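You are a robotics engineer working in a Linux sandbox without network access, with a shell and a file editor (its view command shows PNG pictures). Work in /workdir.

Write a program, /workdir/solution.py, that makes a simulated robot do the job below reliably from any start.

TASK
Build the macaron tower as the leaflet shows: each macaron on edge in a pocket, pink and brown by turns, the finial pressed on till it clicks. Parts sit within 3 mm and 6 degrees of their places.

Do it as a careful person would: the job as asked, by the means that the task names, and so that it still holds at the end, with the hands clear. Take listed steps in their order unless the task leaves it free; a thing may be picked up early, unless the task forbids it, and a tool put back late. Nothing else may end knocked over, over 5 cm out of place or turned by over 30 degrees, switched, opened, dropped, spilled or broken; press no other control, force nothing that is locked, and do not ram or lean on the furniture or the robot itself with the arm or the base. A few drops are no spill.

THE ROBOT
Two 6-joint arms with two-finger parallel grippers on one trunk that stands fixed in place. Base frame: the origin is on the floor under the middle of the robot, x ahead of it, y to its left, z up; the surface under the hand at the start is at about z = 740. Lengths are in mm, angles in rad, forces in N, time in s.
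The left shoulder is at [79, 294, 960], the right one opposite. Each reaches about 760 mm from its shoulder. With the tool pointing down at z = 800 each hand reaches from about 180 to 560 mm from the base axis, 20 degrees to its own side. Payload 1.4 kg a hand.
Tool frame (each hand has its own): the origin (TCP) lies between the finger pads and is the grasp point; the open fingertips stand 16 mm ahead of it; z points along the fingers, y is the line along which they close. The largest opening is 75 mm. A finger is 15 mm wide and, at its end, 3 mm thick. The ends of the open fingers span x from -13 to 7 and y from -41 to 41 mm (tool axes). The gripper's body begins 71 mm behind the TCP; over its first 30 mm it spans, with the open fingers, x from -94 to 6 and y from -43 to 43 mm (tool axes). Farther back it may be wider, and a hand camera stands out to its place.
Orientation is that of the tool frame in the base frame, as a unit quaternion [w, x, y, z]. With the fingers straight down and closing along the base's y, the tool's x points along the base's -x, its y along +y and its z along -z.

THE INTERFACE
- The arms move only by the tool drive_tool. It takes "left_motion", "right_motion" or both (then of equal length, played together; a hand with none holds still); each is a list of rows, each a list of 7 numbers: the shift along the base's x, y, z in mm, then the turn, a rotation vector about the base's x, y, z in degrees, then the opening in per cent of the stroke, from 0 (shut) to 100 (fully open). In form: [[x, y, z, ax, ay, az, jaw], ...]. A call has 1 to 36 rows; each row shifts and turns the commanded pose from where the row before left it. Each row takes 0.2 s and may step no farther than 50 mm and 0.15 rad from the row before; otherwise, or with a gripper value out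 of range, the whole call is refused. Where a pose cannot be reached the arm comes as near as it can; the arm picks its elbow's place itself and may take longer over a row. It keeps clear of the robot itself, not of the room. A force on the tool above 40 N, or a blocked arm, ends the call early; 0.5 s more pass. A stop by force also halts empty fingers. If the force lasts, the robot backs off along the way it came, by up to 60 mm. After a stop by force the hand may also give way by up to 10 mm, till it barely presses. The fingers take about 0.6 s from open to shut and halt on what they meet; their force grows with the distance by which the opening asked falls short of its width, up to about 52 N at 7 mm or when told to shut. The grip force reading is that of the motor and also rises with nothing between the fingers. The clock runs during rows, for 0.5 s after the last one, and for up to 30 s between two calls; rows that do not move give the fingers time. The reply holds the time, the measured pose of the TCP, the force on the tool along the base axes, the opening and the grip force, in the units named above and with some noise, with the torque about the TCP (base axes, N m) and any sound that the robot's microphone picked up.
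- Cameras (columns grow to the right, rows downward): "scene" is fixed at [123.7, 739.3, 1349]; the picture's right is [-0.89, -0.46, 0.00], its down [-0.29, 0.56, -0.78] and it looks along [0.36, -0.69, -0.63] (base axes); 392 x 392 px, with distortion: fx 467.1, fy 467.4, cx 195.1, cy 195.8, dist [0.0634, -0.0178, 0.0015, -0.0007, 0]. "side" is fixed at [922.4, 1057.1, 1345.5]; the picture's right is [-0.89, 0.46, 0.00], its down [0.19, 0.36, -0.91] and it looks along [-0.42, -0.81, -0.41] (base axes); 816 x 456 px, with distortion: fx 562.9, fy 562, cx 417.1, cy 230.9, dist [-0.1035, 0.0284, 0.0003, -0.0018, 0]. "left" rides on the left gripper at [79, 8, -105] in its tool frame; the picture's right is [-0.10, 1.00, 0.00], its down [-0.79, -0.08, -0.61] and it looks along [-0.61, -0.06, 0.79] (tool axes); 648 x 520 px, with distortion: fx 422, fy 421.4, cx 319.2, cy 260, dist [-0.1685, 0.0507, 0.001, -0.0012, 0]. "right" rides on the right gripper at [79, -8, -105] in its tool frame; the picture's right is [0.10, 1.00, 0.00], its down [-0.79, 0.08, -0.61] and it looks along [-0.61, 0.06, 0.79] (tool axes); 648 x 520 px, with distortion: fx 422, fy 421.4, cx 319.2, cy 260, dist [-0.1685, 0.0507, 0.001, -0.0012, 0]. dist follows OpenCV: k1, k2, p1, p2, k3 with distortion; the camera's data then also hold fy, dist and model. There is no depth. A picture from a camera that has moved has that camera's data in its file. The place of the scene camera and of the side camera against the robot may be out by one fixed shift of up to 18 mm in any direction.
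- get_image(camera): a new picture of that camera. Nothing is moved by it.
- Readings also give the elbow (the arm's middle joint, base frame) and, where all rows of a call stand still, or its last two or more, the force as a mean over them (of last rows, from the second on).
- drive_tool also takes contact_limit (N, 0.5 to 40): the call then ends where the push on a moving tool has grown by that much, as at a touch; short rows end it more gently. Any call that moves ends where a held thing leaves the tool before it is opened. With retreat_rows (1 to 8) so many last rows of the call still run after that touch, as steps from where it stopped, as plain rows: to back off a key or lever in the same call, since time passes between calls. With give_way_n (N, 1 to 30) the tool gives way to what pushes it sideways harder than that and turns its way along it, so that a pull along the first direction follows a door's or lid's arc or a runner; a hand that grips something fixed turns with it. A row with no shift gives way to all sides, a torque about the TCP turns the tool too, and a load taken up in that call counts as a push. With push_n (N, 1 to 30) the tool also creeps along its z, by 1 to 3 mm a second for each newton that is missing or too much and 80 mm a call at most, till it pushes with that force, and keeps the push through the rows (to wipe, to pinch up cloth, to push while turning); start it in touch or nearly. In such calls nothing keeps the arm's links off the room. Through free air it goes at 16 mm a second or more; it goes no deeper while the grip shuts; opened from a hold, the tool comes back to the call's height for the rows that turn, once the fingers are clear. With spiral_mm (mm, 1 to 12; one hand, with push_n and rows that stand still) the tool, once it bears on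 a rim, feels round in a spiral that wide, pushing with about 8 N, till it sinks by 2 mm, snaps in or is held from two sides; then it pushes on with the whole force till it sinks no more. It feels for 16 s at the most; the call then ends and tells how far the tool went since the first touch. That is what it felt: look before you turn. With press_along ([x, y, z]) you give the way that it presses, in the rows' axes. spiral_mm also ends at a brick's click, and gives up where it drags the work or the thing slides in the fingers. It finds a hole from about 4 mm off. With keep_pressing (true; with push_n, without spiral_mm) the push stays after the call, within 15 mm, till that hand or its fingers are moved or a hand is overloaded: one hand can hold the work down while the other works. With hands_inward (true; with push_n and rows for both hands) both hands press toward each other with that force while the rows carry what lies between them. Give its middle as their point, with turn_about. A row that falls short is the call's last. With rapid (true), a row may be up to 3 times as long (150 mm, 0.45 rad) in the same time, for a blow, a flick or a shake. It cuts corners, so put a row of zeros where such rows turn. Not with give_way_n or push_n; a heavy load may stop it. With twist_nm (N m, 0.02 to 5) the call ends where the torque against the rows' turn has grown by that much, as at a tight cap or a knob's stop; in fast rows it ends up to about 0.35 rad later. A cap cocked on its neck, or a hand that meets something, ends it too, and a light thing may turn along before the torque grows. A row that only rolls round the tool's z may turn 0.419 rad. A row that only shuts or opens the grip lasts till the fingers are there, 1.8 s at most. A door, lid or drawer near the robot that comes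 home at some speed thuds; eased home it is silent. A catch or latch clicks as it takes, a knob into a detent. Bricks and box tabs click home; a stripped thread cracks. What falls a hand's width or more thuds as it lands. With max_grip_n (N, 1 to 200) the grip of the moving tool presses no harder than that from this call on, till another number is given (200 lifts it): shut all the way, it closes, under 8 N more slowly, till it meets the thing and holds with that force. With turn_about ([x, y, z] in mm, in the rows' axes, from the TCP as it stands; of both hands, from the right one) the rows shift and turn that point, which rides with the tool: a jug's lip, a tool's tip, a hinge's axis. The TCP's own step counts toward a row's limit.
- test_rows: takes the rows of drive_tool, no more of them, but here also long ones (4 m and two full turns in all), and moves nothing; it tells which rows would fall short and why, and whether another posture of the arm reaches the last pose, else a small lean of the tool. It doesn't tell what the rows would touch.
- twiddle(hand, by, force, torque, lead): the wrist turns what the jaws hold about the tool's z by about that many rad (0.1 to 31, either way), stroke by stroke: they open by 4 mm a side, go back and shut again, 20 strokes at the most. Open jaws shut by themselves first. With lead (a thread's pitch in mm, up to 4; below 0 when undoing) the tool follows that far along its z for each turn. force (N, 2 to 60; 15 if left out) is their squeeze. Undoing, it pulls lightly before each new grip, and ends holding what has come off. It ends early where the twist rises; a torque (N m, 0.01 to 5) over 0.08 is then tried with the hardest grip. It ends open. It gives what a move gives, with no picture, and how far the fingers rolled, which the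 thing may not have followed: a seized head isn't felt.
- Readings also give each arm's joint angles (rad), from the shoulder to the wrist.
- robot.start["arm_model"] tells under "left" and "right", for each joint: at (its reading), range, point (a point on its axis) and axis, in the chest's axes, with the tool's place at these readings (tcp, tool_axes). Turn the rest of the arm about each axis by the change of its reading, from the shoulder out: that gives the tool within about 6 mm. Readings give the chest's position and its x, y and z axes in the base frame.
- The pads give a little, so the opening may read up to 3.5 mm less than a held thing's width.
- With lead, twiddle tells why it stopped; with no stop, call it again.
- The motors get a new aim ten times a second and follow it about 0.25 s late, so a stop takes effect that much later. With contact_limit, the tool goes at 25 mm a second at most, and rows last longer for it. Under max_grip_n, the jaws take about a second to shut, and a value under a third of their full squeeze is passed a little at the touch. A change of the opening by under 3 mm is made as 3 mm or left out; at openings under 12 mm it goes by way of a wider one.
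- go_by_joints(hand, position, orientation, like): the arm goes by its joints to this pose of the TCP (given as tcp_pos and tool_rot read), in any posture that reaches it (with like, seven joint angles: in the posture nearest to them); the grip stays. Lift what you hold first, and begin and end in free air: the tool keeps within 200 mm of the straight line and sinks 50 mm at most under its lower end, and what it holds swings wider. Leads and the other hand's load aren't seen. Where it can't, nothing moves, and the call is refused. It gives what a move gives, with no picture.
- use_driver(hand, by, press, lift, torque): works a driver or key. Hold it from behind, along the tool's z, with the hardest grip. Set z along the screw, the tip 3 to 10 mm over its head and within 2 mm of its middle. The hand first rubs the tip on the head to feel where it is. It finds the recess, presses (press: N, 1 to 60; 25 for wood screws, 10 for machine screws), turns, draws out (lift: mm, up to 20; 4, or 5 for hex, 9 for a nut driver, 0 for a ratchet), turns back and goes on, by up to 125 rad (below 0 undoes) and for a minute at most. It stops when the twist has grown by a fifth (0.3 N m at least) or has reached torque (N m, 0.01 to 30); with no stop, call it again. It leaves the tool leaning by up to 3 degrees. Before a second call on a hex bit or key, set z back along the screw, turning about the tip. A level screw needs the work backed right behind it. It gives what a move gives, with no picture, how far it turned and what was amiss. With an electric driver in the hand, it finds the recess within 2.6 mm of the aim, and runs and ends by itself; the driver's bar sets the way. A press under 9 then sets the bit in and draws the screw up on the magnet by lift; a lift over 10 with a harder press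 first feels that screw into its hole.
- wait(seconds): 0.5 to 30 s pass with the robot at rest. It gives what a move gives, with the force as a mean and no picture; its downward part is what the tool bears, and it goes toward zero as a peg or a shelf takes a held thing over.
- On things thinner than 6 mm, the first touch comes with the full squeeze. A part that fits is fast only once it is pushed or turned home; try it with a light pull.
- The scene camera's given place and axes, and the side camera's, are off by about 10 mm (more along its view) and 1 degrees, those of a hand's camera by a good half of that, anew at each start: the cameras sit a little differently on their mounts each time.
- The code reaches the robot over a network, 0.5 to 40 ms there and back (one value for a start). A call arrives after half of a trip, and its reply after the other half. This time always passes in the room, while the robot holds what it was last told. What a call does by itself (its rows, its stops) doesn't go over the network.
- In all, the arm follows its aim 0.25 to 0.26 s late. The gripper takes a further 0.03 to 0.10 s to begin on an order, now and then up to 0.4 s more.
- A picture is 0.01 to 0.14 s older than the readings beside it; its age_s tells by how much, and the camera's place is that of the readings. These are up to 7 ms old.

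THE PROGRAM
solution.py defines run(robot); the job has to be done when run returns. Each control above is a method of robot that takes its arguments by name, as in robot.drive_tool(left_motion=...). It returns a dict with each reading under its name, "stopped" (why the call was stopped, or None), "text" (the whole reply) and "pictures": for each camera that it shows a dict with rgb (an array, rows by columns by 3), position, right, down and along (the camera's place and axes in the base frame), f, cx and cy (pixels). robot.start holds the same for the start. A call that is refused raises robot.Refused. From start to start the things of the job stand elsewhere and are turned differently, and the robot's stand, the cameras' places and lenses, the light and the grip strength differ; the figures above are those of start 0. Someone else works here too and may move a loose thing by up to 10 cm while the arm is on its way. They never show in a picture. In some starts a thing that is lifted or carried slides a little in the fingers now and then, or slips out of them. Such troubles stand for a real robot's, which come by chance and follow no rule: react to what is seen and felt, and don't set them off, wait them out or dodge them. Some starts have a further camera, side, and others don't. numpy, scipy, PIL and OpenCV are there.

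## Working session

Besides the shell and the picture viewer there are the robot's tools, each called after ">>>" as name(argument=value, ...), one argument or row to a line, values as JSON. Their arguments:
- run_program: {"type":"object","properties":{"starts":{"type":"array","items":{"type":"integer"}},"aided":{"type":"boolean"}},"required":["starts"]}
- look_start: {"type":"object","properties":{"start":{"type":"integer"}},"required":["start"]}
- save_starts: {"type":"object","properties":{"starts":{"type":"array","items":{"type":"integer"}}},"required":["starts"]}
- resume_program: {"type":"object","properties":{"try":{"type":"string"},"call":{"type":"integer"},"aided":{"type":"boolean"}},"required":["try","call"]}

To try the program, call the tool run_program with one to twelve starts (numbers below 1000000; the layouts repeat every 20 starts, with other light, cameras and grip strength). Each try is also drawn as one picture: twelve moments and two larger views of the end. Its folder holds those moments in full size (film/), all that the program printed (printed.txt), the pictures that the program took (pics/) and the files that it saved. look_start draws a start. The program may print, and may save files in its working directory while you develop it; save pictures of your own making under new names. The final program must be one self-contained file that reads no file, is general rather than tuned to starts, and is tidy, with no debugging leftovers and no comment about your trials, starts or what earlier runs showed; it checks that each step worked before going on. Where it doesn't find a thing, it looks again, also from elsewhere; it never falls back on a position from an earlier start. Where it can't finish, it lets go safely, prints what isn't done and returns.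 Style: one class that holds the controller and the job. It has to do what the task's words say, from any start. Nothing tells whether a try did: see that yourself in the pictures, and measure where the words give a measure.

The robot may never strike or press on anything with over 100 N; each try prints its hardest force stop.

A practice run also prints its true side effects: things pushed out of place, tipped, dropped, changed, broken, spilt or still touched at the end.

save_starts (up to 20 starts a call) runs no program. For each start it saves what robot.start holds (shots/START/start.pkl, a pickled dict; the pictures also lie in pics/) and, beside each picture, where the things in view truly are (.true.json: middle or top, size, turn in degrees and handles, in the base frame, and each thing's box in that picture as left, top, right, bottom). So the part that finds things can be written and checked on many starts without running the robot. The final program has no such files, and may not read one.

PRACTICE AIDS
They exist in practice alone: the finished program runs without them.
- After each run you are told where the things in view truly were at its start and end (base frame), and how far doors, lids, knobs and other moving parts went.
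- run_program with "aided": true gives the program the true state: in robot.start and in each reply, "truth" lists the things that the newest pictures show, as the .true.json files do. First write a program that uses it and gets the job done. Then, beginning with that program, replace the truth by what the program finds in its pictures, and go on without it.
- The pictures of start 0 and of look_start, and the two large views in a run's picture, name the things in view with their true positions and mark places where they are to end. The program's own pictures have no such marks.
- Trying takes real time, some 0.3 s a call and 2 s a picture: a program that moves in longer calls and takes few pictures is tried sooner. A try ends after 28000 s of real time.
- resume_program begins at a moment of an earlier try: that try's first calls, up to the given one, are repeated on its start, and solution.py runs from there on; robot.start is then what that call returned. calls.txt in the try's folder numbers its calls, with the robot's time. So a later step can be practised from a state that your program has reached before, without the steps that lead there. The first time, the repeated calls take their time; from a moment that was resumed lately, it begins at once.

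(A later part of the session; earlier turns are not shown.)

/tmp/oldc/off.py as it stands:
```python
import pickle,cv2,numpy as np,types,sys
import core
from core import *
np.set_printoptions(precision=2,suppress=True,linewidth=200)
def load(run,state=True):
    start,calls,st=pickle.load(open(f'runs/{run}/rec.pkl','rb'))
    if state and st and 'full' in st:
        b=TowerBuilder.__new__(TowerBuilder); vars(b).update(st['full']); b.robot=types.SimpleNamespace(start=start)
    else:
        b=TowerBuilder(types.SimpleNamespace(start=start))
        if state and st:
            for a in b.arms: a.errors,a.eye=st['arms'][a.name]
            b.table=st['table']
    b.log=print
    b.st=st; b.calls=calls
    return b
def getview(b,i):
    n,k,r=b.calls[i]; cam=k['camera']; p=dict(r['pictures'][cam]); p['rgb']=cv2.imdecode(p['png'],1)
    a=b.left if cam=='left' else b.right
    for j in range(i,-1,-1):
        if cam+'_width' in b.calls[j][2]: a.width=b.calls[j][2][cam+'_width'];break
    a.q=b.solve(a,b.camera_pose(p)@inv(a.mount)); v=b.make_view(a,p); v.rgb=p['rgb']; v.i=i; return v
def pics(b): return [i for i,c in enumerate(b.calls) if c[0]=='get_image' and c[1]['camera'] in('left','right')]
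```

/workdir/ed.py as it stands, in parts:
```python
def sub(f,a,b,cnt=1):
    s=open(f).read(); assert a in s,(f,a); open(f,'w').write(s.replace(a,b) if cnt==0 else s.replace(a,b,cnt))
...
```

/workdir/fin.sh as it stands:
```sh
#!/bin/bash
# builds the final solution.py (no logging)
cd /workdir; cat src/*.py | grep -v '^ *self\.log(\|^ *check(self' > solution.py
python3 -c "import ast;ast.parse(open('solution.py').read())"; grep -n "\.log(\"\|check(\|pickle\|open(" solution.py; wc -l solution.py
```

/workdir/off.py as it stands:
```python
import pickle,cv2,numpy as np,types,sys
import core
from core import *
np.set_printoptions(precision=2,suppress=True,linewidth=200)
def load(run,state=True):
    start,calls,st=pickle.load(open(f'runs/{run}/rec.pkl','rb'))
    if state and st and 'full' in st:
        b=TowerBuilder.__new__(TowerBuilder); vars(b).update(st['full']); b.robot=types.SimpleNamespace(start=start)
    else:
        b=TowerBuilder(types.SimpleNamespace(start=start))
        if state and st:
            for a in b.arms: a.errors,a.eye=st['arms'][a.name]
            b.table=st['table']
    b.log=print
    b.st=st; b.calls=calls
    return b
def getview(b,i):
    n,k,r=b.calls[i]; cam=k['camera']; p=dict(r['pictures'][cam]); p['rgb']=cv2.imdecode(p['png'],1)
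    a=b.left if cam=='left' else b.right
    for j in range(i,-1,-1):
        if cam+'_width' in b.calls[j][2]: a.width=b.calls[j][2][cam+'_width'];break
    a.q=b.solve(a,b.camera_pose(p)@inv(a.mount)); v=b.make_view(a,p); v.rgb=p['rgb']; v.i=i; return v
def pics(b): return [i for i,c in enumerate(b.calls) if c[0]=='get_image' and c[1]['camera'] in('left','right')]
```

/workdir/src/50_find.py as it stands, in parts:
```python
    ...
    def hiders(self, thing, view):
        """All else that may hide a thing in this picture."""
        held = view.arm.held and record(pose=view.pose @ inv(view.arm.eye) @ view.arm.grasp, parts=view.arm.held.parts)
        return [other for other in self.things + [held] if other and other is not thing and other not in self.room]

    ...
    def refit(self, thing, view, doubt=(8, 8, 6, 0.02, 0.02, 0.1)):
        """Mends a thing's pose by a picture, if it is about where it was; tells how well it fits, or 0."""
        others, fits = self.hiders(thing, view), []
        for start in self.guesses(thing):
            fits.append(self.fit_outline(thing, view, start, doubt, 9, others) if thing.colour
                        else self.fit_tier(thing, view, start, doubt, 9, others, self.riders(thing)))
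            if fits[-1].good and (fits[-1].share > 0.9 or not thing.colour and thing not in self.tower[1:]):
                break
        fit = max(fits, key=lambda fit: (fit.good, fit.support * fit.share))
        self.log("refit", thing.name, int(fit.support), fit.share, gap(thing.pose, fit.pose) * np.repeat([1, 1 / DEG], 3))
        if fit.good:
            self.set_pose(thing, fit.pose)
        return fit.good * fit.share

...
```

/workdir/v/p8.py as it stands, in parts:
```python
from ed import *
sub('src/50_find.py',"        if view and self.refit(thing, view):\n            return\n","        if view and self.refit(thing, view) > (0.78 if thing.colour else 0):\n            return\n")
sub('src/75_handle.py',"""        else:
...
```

```bash
cd /workdir && cat src/75_handle.py src/80_job.py src/90_run.py
```

```text
    # ---------------------------------------------------------------- handling

    def take(self, way):
        """Looks at the thing from just above, goes down to it and shuts the fingers."""
        arm, thing, opening = way.arm, way.thing, way.grasp.width + 2 * way.grasp.play
        self.log("WAY", arm.name, thing.name, thing.pose[:3, 3], way.cost, way.grasp.width, way.take.postures[0], way.put.postures[0], way.take.blind, way.put.blind)
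        self.way = way
        self.park(self.other(arm))
        own = inv(thing.pose) @ way.take.hand
        if way.take.blind:
            self.confirm(thing, self.watch(arm, thing, 170))
        self.travel(arm, self.raised(thing.pose @ own, self.HOVER), jaw=opening + 20)
        if not way.take.blind:
            self.confirm(thing, self.look(arm))
        self.approach(arm, thing.pose @ own, (28, 14, 5), jaw=opening + 2)
        for allowed in (2, 2.5, 3, 4):
            self.approach(arm, thing.pose @ own, (0,))
            if norm(gap(thing.pose @ own, self.hand_at(arm))[:3]) < allowed:
                break
        else:
            self.lose(thing)
            raise RuntimeError(f"the {arm.name} hand doesn't get down to the {thing.name}")
        self.drive(arm, [np.zeros(6)] * 2, jaw=0, max_grip_n=thing.grip)
        self.log("took", thing.name, gap(thing.pose @ own, self.hand_at(arm)) * np.repeat([1, 1 / DEG], 3), arm.width, self.reply[arm.name + "_grasp_force"])
        arm.held, arm.origin = thing, self.hand_at(arm)
        arm.grasp = inv(arm.origin) @ thing.pose
        arm.grasp[1, 3] = way.grasp.pose[1, 3]
        if not -5 < arm.width - way.grasp.width < 3:
            self.let_go(arm)
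            self.lose(thing)
            raise RuntimeError(f"the {arm.name} hand didn't get hold of the {thing.name}")

    def let_go(self, arm, play=EASE):
        """Opens the fingers a little and goes straight up, till they are well above the thing."""
        thing = arm.held
        self.set_pose(thing, self.hand_at(arm) @ arm.grasp)
        arm.held, top = None, self.heights(thing, thing.pose).max()
        self.drive(arm, [np.zeros(6)], jaw=arm.width + 2 * play + 2)
        self.follow(arm, self.upward(arm, top + 45 - self.hand_at(arm)[2, 3]), pace=14, rest=0)

    def aim(self, way):
        """The pose of the hand, near the planned one, at which what it holds is at the goal."""
        held = way.put.hand @ way.arm.grasp
        goal = spun_like(way.goal, held, way.thing.notch) if way.thing in self.tiers else aligned(held, way.goal)
        return goal @ inv(way.arm.grasp)

    def steer(self, way, tier=None, first=True):
        """Mends the aim by a picture of the held thing and the tier under it; the hand may block a later look."""
        view = self.look(way.arm)
        if tier:
            before = tier.pose
            (self.confirm if first else self.refit)(tier, view)
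            way.goal, way.put.hand = (tier.pose @ inv(before) @ pose for pose in (way.goal, way.put.hand))
        if not self.refit_held(way.arm, view) and tier:
            raise RuntimeError(f"the {way.thing.name} isn't in the {way.arm.name} hand as it should be")
        return self.aim(way)

    def carry(self, way, aside=0.0):
        """Takes the thing, lifts it from among its neighbours and brings it over its goal, or that far aside of it."""
        self.take(way)
        over = self.raised(self.aim(way), self.HOVER) @ shift(aside * Y)
        self.travel(way.arm, over, rise=2 * self.RADIUS + 18, pace=24)

    def relocate(self, way):
        """Puts a thing down somewhere else on the table and looks how it has come to rest."""
        self.carry(way)
        self.approach(way.arm, self.steer(way), (20, 8, 4, 2.5))
        self.let_go(way.arm, 9)
        if self.refit(way.thing, self.look(way.arm), (6, 6, 4, 0.1, 0.1, 0.1)) < 0.85:
            self.lose(way.thing)

    def route(self, things, goal, push=0):
        """The way that takes one of these things to the goal; None after one was only put where it is easier to get."""
        starts, end = self.ends(things, goal, push)
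        way = self.plan(starts, end)
        step = None if way and way.cost < 9 else self.detour(starts, end, way.cost if way else 2 * self.HOPELESS)
        if step or way:
            return self.relocate(step) if step else way
        near = [part for part in self.parts
                if part not in self.tower + things and self.distance(part.pose[:3, 3], things) < 45]
        for thing in near + things:
            rests = [rest for rest in self.rests(thing) if norm(gap(rest, thing.pose)) > 40]
            ways = list(filter(None, (self.plan(*self.ends([thing], rest)) for rest in rests)))
            if ways:
                self.relocate(min(ways, key=lambda way: way.cost))
                break
        else:
            self.lose(things[0])
        raise RuntimeError(f"no hand can bring a {things[0].name} to its place")

    def empty_hand(self, arm):
        """Puts back what the hand holds, or notes that it has been dropped, and lifts the hand clear."""
        if arm.held:
            self.drive(arm, [np.zeros(6)] * 5)
        if arm.held and arm.width < 12:
            thing, arm.held = arm.held, None
            thing.pose = shift(*self.hand_at(arm)[:2, 3], self.table + 20)
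            self.lose(thing)
        if arm.held:
            self.travel(arm, self.raised(arm.origin, self.HOVER), rise=25)
            self.approach(arm, arm.origin, (20, 10, 5, 1))
            self.let_go(arm, 5)
        elif self.clearance(arm, [arm.q], self.hand_points(arm, arm.width), self.room + self.trunk)[0] < 8:
            self.follow(arm, self.upward(arm, self.HOVER), pace=14)

    def recover(self):
        """After a trouble: empties the hands and looks for what is missing; tells how many searches were in vain."""
        vain = 0
        for arm in self.arms:
            self.empty_hand(arm)
        near_tower = any(self.distance(thing.pose[:3, 3], self.tower) < 70 for thing in self.missing)
        while self.missing:
            vain += not self.search(self.missing.pop())
        if near_tower and self.riders(self.top):
            self.inspect(self.top)
        return vain

    # ---------------------------------------------------------------- the job

    def seat(self, tier, pocket):
        """The pose of a macaron in this pocket."""
        return tier.pose @ frame(pocket * tier.pitch * Z) @ lying((tier.ring, 0, self.RADIUS), 0)

    def settle(self, macaron, tier, view=None):
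        """Counts a macaron to the tower if it stands in a pocket for its colour, for all that a picture can tell."""
        pocket = self.pocket_of(macaron, tier)
        seat, place = self.seat(tier, pocket), macaron.pose[:3, 3]
        self.log("RESULT", (inv(seat) @ macaron.pose)[:3, 3] * [-1, 1, 1], (inv(seat) @ macaron.pose)[:2, 2] / DEG) if view else 0
        if view and -12 < place[2] - seat[2, 3] < 6:
            place = self.point_at(view, self.project(view, place), seat[2, 3])
        offset, upright = apply(inv(seat), place), abs(seat[:3, 2] @ macaron.pose[:3, 2]) > np.cos(11 * DEG)
        sits = macaron.colour == tier.colours[pocket % len(tier.colours)] and upright and norm(offset) < 7
        self.tower = [member for member in self.tower if member is not macaron]
        if sits:
            self.tower.append(macaron)
            macaron.pose = seat @ shift(np.clip(offset, -self.PLAY, self.PLAY))
        return sits

    @staticmethod
    def pocket_of(macaron, tier):
        return round(heading(apply(inv(tier.pose), macaron.pose[:3, 3])) / tier.pitch) % tier.pockets

    def centre(self, tier):
        """Slides the large tier over the table to where both arms can work on it."""
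        if self.home is not None and norm(tier.pose[:3, 3] - self.home) < 25:
            return True
        here, macarons = tier.pose[:3, 3], [part.pose[0, 3] for part in self.parts if part.colour != "gold"]
        others = [other for other in self.things if other not in self.tower]
        spots = self.free_spots(tier, tier.rim + 8)
        spots = spots[spots[:, 0] > max(315, min(macarons) + 55)]
        strain = np.maximum(norm(spots - self.left.base, axis=1) - 25, norm(spots - self.right.base, axis=1))
        for spot in spots[np.argsort(strain)][:40]:
            if norm((spot - here)[:2]) < 25:
                break
            room = self.distance(np.linspace((*here[:2], self.table + 2), spot + 2 * Z, 30), others)
            goal = frame(tier.pose[:3, :3], spot + tier.base * Z)
            way = room.min() > min(tier.rim + 4, room[0] - 1) and self.plan(*self.ends([tier], goal))
            if way:
                self.take(way)
                self.follow(way.arm, self.straight(way.arm, self.hand_at(way.arm), way.put.hand), pace=14)
                self.let_go(way.arm, 10)
                if not self.respot(tier, self.look(way.arm)):
                    self.lose(tier)
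                return False
        self.home = here.copy()
        return True

    def fill(self, tier):
        """Stands a macaron in one of the tier's empty pockets; true once all are seen to be filled."""
        if tier is self.tiers[0] and not self.centre(tier):
            return False
        for part in self.parts:
            if part.colour in tier.colours and part not in self.tower:
                self.settle(part, tier)
        empty = set(range(tier.pockets)) - {self.pocket_of(rider, tier) for rider in self.riders(tier)}
        if not empty:
            return self.inspect(tier)
        pocket, macarons = self.choose(tier, empty)
        way = self.route(macarons, self.seat(tier, pocket))
        if way:
            self.stand(way, tier)
        return False

    def choose(self, tier, pockets):
        """The next pocket and the macarons that may go there: the easiest for a fallen one, else the hardest."""
        def cost(choice, otherwise=99):
            way = self.plan(*self.ends(choice[1], self.seat(tier, choice[0])))
            return way.cost if way else otherwise

        choices = [(k, self.loose(tier.colours[k % len(tier.colours)])) for k in pockets]
        singles = [(k, [part]) for k, parts in choices for part in parts]
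        strays = [(k, [part]) for k, (part,) in singles if self.distance(part.pose[:3, 3], [tier]) < 25]
        tipped = [(k, [part]) for k, (part,) in singles if abs(part.pose[2, 2]) > 0.2]
        easiest = min(strays or tipped, key=cost, default=None)
        if strays or tipped and cost(easiest) < 16:
            return easiest
        return max(choices, key=lambda choice: cost(choice, -1))

    def full(self, tier):
        """Whether a tier still has all its macarons; if not, goes on filling it."""
        return len(self.riders(tier)) == tier.pockets or self.fill(tier)

    def loose(self, colour):
        """The parts of this colour that aren't on the tower yet; that there is none is an error."""
        parts = [part for part in self.of_colour(colour) if part not in self.tower]
        if not parts:
            self.miss(colour)
            raise RuntimeError(f"a {self.missing[-1].name} is missing")
        return parts

    def stand(self, way, tier):
        """Lowers a macaron into its pocket, and checks that it stands there."""
        arm, macaron = way.arm, way.thing
        self.carry(way)
        self.approach(arm, self.steer(way, tier), (26, 17, 14))
        self.approach(arm, self.steer(way, tier, first=False), (10, 6, 3, 0.5))
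        self.let_go(arm)
        view = self.look(arm)
        self.refit(tier, view)
        if not self.examine(macaron, tier, view):
            self.lose(macaron)
        if macaron not in self.tower:
            raise RuntimeError(f"the {macaron.name} doesn't stand in its pocket")

    def examine(self, macaron, tier, view):
        """Finds whether a macaron stands in its pocket or has tipped aside; false if the picture doesn't tell."""
        seat, hiders = self.seat(tier, self.pocket_of(macaron, tier)), self.hiders(macaron, view)
        fits = [self.fit_outline(macaron, view, seat @ frame(tip * Y, 8 * tip * Z), np.repeat([4, 0.1], 3), 6, hiders)
                for tip in (0, 0.85, -0.85)]
        best = max(fits, key=lambda fit: fit.good * fit.support * fit.share ** 2)
        self.log("examine", macaron.name, [(int(fit.support), round(float(fit.share), 2)) for fit in fits])
        told = best.good and best.support > 45 and best.share > (0.72 if best is fits[0] else 0.85)
        if told:
            macaron.pose = best.pose
            self.settle(macaron, tier, view)
        return told

    def inspect(self, tier):
        """Looks the tier over from above, till each macaron was seen well; true if none has left its pocket."""
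        unseen, last = self.riders(tier), self.way.arm
        for arm, roll in ((last, 0), (last, 1.3), (last, -1.3), (self.other(last), 0)):
            view = unseen and self.watch(arm, tier, 250, roll, -0.3)
            if view:
                self.confirm(tier, view)
                unseen = [macaron for macaron in unseen if not self.examine(macaron, tier, view)]
                for macaron in list(unseen):
                    share = self.filled(macaron, view)
                    if share is not None and share < 0.2:
                        self.lose(macaron)
                        unseen.remove(macaron)
        return len(self.riders(tier)) == tier.pockets

    def push(self, arm, goal, force, step=np.zeros(6)):
        """Presses straight down with this force while making a step; tells how far above the goal the hand stays."""
        self.drive(arm, [step / 2] * 2 + [np.zeros(6)] * 2, push_n=force, press_along=[0, 0, -1])
        self.log("pressed", force, gap(goal, self.hand_at(arm)) * np.repeat([1, 1 / DEG], 3), self.reply[arm.name + "_wrist_force"], arm.width)
        return self.hand_at(arm)[2, 3] - goal[2, 3]

    def put_on_peg(self, way, tier=None):
        """Lowers what the hand holds onto a peg; where it only stands on the peg's top, tries again a little aside."""
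        arm, self.clicked = way.arm, False
        outward = self.azimuth(arm, way.goal[:3, 3])
        for far, turn in [(0, 0), (0, 0), *itertools.product((2.7, 4.5), (0, 3, 1, 4, 2, 5))]:
            aside = apply(frame((outward + turn * np.pi / 3) * Z), -far * Y)
            goal = shift(aside) @ self.steer(way, tier, first=False)
            self.approach(arm, goal, (20, 16, 13, 11))
            if self.push(arm, goal, self.FEEL) < 7 or self.clicked:
                return goal
            self.push(arm, goal, 1)
            self.approach(arm, goal, (19, 25))
        raise RuntimeError(f"the {way.thing.name} doesn't go onto the peg")

    def click_home(self, arm, goal):
        """Pushes ever harder, against the way the hand gives; where the finial jams, eases off and tries from aside."""
        outward, mend = frame(self.azimuth(arm, goal[:3, 3]) * Z), np.array([0.7, 0.7, 0, 0.7, 0.7, 0])
        for aside in (0 * X, -4 * X, 7 * X, 5 * Y, -5 * Y, -8 * X):
            aim = shift(apply(outward, aside) - goal[:3, 2] * [10, 10, 0]) @ goal
            for force in (self.PRESS / 2, self.PRESS):
                if not self.clicked:
                    self.push(arm, goal, force, gap(self.hand_at(arm), aim) * mend)
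            self.push(arm, goal, 1, gap(self.hand_at(arm), goal) * mend)
            if self.clicked:
                return
        raise RuntimeError("the finial didn't click")

    def stack(self, tier):
        """Sets a tier on the peg of the one below, which is looked at past the held tier's rim; true once it sits."""
        below = self.tiers[self.tiers.index(tier) - 1]
        goal = below.pose @ shift(0, 0, self.COLUMN_TOP + tier.base)
        offset = inv(goal) @ tier.pose
        turns = [heading(pose[:, 0]) for pose in offset @ spins(tier.pitch)]
        turn = min(turns, key=lambda yaw: abs(wrap(yaw, np.pi / 2)))
        self.log("STACKED", offset[:3, 3], offset[:2, 2] / DEG, wrap(turn, tier.notch) / DEG)
        on_peg = norm(offset[:3, 3] * [1, 1, 1.5]) < 10 and norm(offset[:2, 2]) < 4 * DEG
        if on_peg and abs(wrap(turn, tier.notch)) < 5 * DEG:
            tier.pose = goal @ frame(turn * Z)
            self.tower.append(tier)
            return True
        way = self.full(below) and self.route([tier], goal, self.FEEL)
        if not way:
            return False
        arm, hover = way.arm, shift(self.HOVER * Z)

        def room(aside):
            q = self.readings_for(arm, hover @ way.put.hand @ shift(aside * Y))
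            points = self.hand_points(arm, way.grasp.width)
            return min(self.slack(arm, q) * 200, self.clearance(arm, [q], points, [tier])[0])

        self.carry(way, max((below.rim + 10, -below.rim - 10), key=room))
        goal = self.steer(way, below)
        self.follow(arm, self.straight(arm, self.hand_at(arm), hover @ goal), pace=20)
        check(self, "over" + tier.name[0])
        self.approach(arm, goal, (32, 26))
        self.push(arm, self.put_on_peg(way), 1)
        self.let_go(arm, 9)
        tier.pose = way.goal @ frame(heading((inv(way.goal) @ tier.pose)[:, 0]) * Z)
        if not self.refit(tier, self.look(arm)):
            self.confirm(tier, self.watch(arm, tier, 250, 0, -0.3))
        return False

    def crown(self, tier):
        """Presses the finial onto the top tier's peg; true once it has clicked home."""
        seat = shift(0, 0, self.COLUMN_TOP + self.FINIAL / 2)
        way = self.full(tier) and self.route(self.loose("gold"), tier.pose @ seat, self.PRESS)
        if not way:
            return False
        self.carry(way)
        self.drive(way.arm, [np.zeros(6)] * 3, max_grip_n=200)
        self.approach(way.arm, self.steer(way, tier), (30, 24))
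        check(self, "overf")
        self.click_home(way.arm, self.put_on_peg(way, tier))
        self.let_go(way.arm, 7)
        self.tower.append(way.thing)
        return True

    def insist(self, step, *arguments):
        """Repeats a step till it is done; recovers from what goes wrong, and shuns the postures in which it did."""
        troubles = 0
        for _ in range(60):
            try:
                troubles += 3 * self.recover()
                if step(*arguments):
                    return
            except (RuntimeError, self.robot.Refused) as trouble:
                self.log("TROUBLE", trouble)
                troubles += 1
                if troubles > 9:
                    raise
                if self.way:
                    self.shunned += [(self.way.arm, hold.postures[0]) for hold in (self.way.take, self.way.put)]
        raise RuntimeError("the step never came to an end")

    def steps(self):
        """The job in the leaflet's order: what each step is called, its method and what that works on."""
        large, medium, small = self.tiers
        return [("finding the parts", self.survey), ("placing the large tier", self.centre, large),
                ("the pink and brown macarons", self.fill, large), ("the medium tier", self.stack, medium),
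                ("the green macarons", self.fill, medium), ("the small tier", self.stack, small),
                ("the yellow macarons", self.fill, small), ("the finial", self.crown, small),
                ("the last look", self.fill, small)]

    def build(self):
        """Does the job as far as it can be done, and leaves both hands empty and raised."""
        steps = self.steps()
        try:
            while steps:
                self.insist(*steps[0][1:])
                steps.pop(0)
            print("The tower is built.")
        except Exception as trouble:
            print(f"Stopped because {trouble}. Not done: {', '.join(step[0] for step in steps)}.")
        for arm, action in itertools.product(self.arms, (self.empty_hand, self.park)):
            try:
                action(arm)
            except Exception as trouble:
                print(f"The {arm.name} hand may not be clear: {trouble}.")


def run(robot):
    TowerBuilder(robot).build()
```

```bash
cd /workdir && cat t87.py; cat ed.py; cat cmp.py; cat lint.py | head -40
```

```text
# peg aim error of the stacking look under several priors
import sys,re,glob,pickle
from off import *
from t72 import ck
D=[(8,8,6,.02,.02,.1),(8,8,1,.02,.02,.1),(8,8,.4,.02,.02,.1),(8,8,.2,.02,.02,.1),(8,8,.05,.02,.02,.1),(8,8,6,.002,.002,.1),(8,8,.3,.002,.002,.1)]
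res=[];names=[]
for run in sys.argv[1:]:
    try: r=load(run,False)
    except Exception as e: continue
    L=open(f'runs/{run}/log.txt').read().split('\n')
    for k,(pre,over) in enumerate((('large','overm'),('medium','overs'))):
        fs=sorted(glob.glob(f'runs/{run}/ck_{over}_*'),key=lambda f:int(f.split('_')[-1][:-4]))
        if not fs: continue
        n=int(fs[0].split('_')[-1][:-4]); row=[]
        tries=[(int(l[1:].split()[0]),float(re.findall(r'-?\d+\.\d*',l.split('pressed 7')[1])[2])) for l in L if 'pressed 7' in l and int(l[1:].split()[0])>n]
        m=next(i for i,t in enumerate(tries) if t[1]<7); c=tries[m][0]
        if len(fs)>1 and c>int(fs[1].split('_')[-1][:-4]): continue
        b0=ck(glob.glob(f'runs/{run}/ck_{pre}_*')[0][5:])
        b=ck(fs[0][5:]); b.log=lambda *a:0; b.calls=r.calls; b.robot=r.robot
        for t in b.tiers:
            mm=b.make_tier(t.name); vars(t).update({a:v for a,v in vars(mm).items() if a not in('pose','identity')})
        below,tier,arm=b.tiers[k],b.tiers[k+1],b.way.arm
        sunk=b.hand_at(arm,b.solve(arm,b.read_pose(arm,b.calls[c][2])))
        v=getview(b,n-2); b.refit_held(arm,v); hole=apply(sunk@arm.grasp,(0,0,-4))
        move=unit((b.way.put.hand[:3,3]-b.hand_at(arm)[:3,3])*[1,1,0])
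        for d in D:
            b.set_pose(below,b0.tiers[k].pose); ok=b.refit(below,v,d)
            peg=apply(below.pose,(0,0,62)); e=hole-peg+[0,0,10]
            row.append([*apply(frame(-b.azimuth(arm,peg)*Z),e),*apply(frame(-heading(move)*Z),e)[:2],ok,arm.side,k,wrap(heading(move)-b.azimuth(arm,peg))])
        res.append(row); names.append(run)
res=np.array(res); pickle.dump((res,names),open('v/t87.pkl','wb'))
for j,d in enumerate(D):
    e=res[:,j]; print(d,'mean',e[:,:5].mean(0),'rms',np.sqrt((e[:,:5]**2).mean(0)),'>2.5:',(norm(e[:,:2],axis=1)>2.5).sum(),'of',len(e),'z',e[:,2].min().round(1),e[:,2].max().round(1),'bad',(e[:,5]==0).sum())
def sub(f,a,b,cnt=1):
    s=open(f).read(); assert a in s,(f,a); open(f,'w').write(s.replace(a,b) if cnt==0 else s.replace(a,b,cnt))
def cut(f,a,b,new):
    s=open(f).read(); i=s.index(a); j=s.index(b,i) if b else len(s); open(f,'w').write(s[:i]+new+s[j:])
# usage: cmp.py FILE RUN -> prints a digest of the calls that FILE makes on the recorded replies
import pickle,sys,os,cv2,importlib.util,hashlib,numpy as np
class End(BaseException): pass
class Fake:
    class Refused(Exception): pass
    def __init__(s,run):
        s.start,s.calls,_=pickle.load(open(f'/workdir/runs/{run}/rec.pkl','rb')); s.i=0; s.out=[]
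    def __getattr__(s,n):
        def call(**k):
            if s.i>=len(s.calls) or s.calls[s.i][0]!=n or (n=='get_image' and s.calls[s.i][1]!=k): raise End()
            s.out.append(repr({a:np.round(np.array(b,float),3).tolist() if 'motion' in a else b for a,b in k.items()}))
            r=dict(s.calls[s.i][2]); s.i+=1
            r['pictures']={c:dict(p,rgb=cv2.imdecode(p['png'],1)) for c,p in r['pictures'].items()}
            return r
        return call
sp=importlib.util.spec_from_file_location('m',sys.argv[1]); m=importlib.util.module_from_spec(sp); sp.loader.exec_module(m)
f=Fake(sys.argv[2]); cv2.setRNGSeed(0)
try: m.run(f)
except End: pass
print(sys.argv[1:],f.i,'of',len(f.calls),hashlib.md5(''.join(f.out).encode()).hexdigest())
import ast,re,sys
src=open('solution.py').read(); t=ast.parse(src)
for f in ast.walk(t):
    if isinstance(f,ast.FunctionDef):
        st={n.id for n in ast.walk(f) if isinstance(n,ast.Name) and isinstance(n.ctx,ast.Store)}|{a.arg for a in f.args.args}
        ld={n.id for n in ast.walk(f) if isinstance(n,ast.Name) and isinstance(n.ctx,ast.Load)}
        u=st-ld-{'_'}
        if u: print('unused',f.name,u)
        if len(re.findall(r'\b'+f.name+r'\b',src))<2: print('never called',f.name)
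        if not ast.get_docstring(f): print('nodoc',f.name)
for n in set(re.findall(r'\b[A-Z][A-Z_]+\b',src)):
    if len(re.findall(r'\b'+n+r'\b',src))<2: print('const once',n)
st={n.attr for n in ast.walk(t) if isinstance(n,ast.Attribute) and isinstance(n.ctx,ast.Store)}
for c in ast.walk(t):
    if isinstance(c,ast.Call) and getattr(c.func,'id','') in('record','SimpleNamespace'): st|={k.arg for k in c.keywords if k.arg}
ld={n.attr for n in ast.walk(t) if isinstance(n,ast.Attribute) and isinstance(n.ctx,ast.Load)}
print('attrs never read',st-ld)
import collections
print(collections.Counter(min(len(l)//10*10,150) for l in src.split('\n') if len(l)>=110))
for i,l in enumerate(src.split('\n')):
    if len(l)>int(sys.argv[1]): print(i+1,len(l),l.strip()[:200])
```

```bash
cd /workdir && export OMP_NUM_THREADS=1 && python3 - <<'E'
from ed import *
sub('src/50_find.py','''tells how well it fits, or 0."""
        others, fits = self.hiders(thing, view), []
''','''tells how well it fits, or 0."""
        others, fits = self.hiders(thing, view), []
        if view.arm.held in self.tiers:  # too little is seen past its plate to tell a height anew
            doubt = (*doubt[:2], 1, *doubt[3:])
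''')
E
./fin.sh && python3 lint.py 120 | grep -v nodoc; time python3 cmp.py solution.py 044_start132
```

```text
1716 solution.py
never called run
never called __init__
const once MORPH_CLOSE
const once BORDER_REPLICATE
const once CC_STAT_AREA
const once INTER_LINEAR
const once MORPH_ELLIPSE
const once TERM_CRITERIA_MAX_ITER
const once KMEANS_PP_CENTERS
const once BORDER_CONSTANT
attrs never read {'identity'}
Counter({110: 122, 120: 11})
The tower is built.
['solution.py', '044_start132'] 523 of 523 03b1e6f52e37fe7ba78886fbf7691bbe
real	3m38.675s
user	3m38.278s
sys	0m0.484s
```

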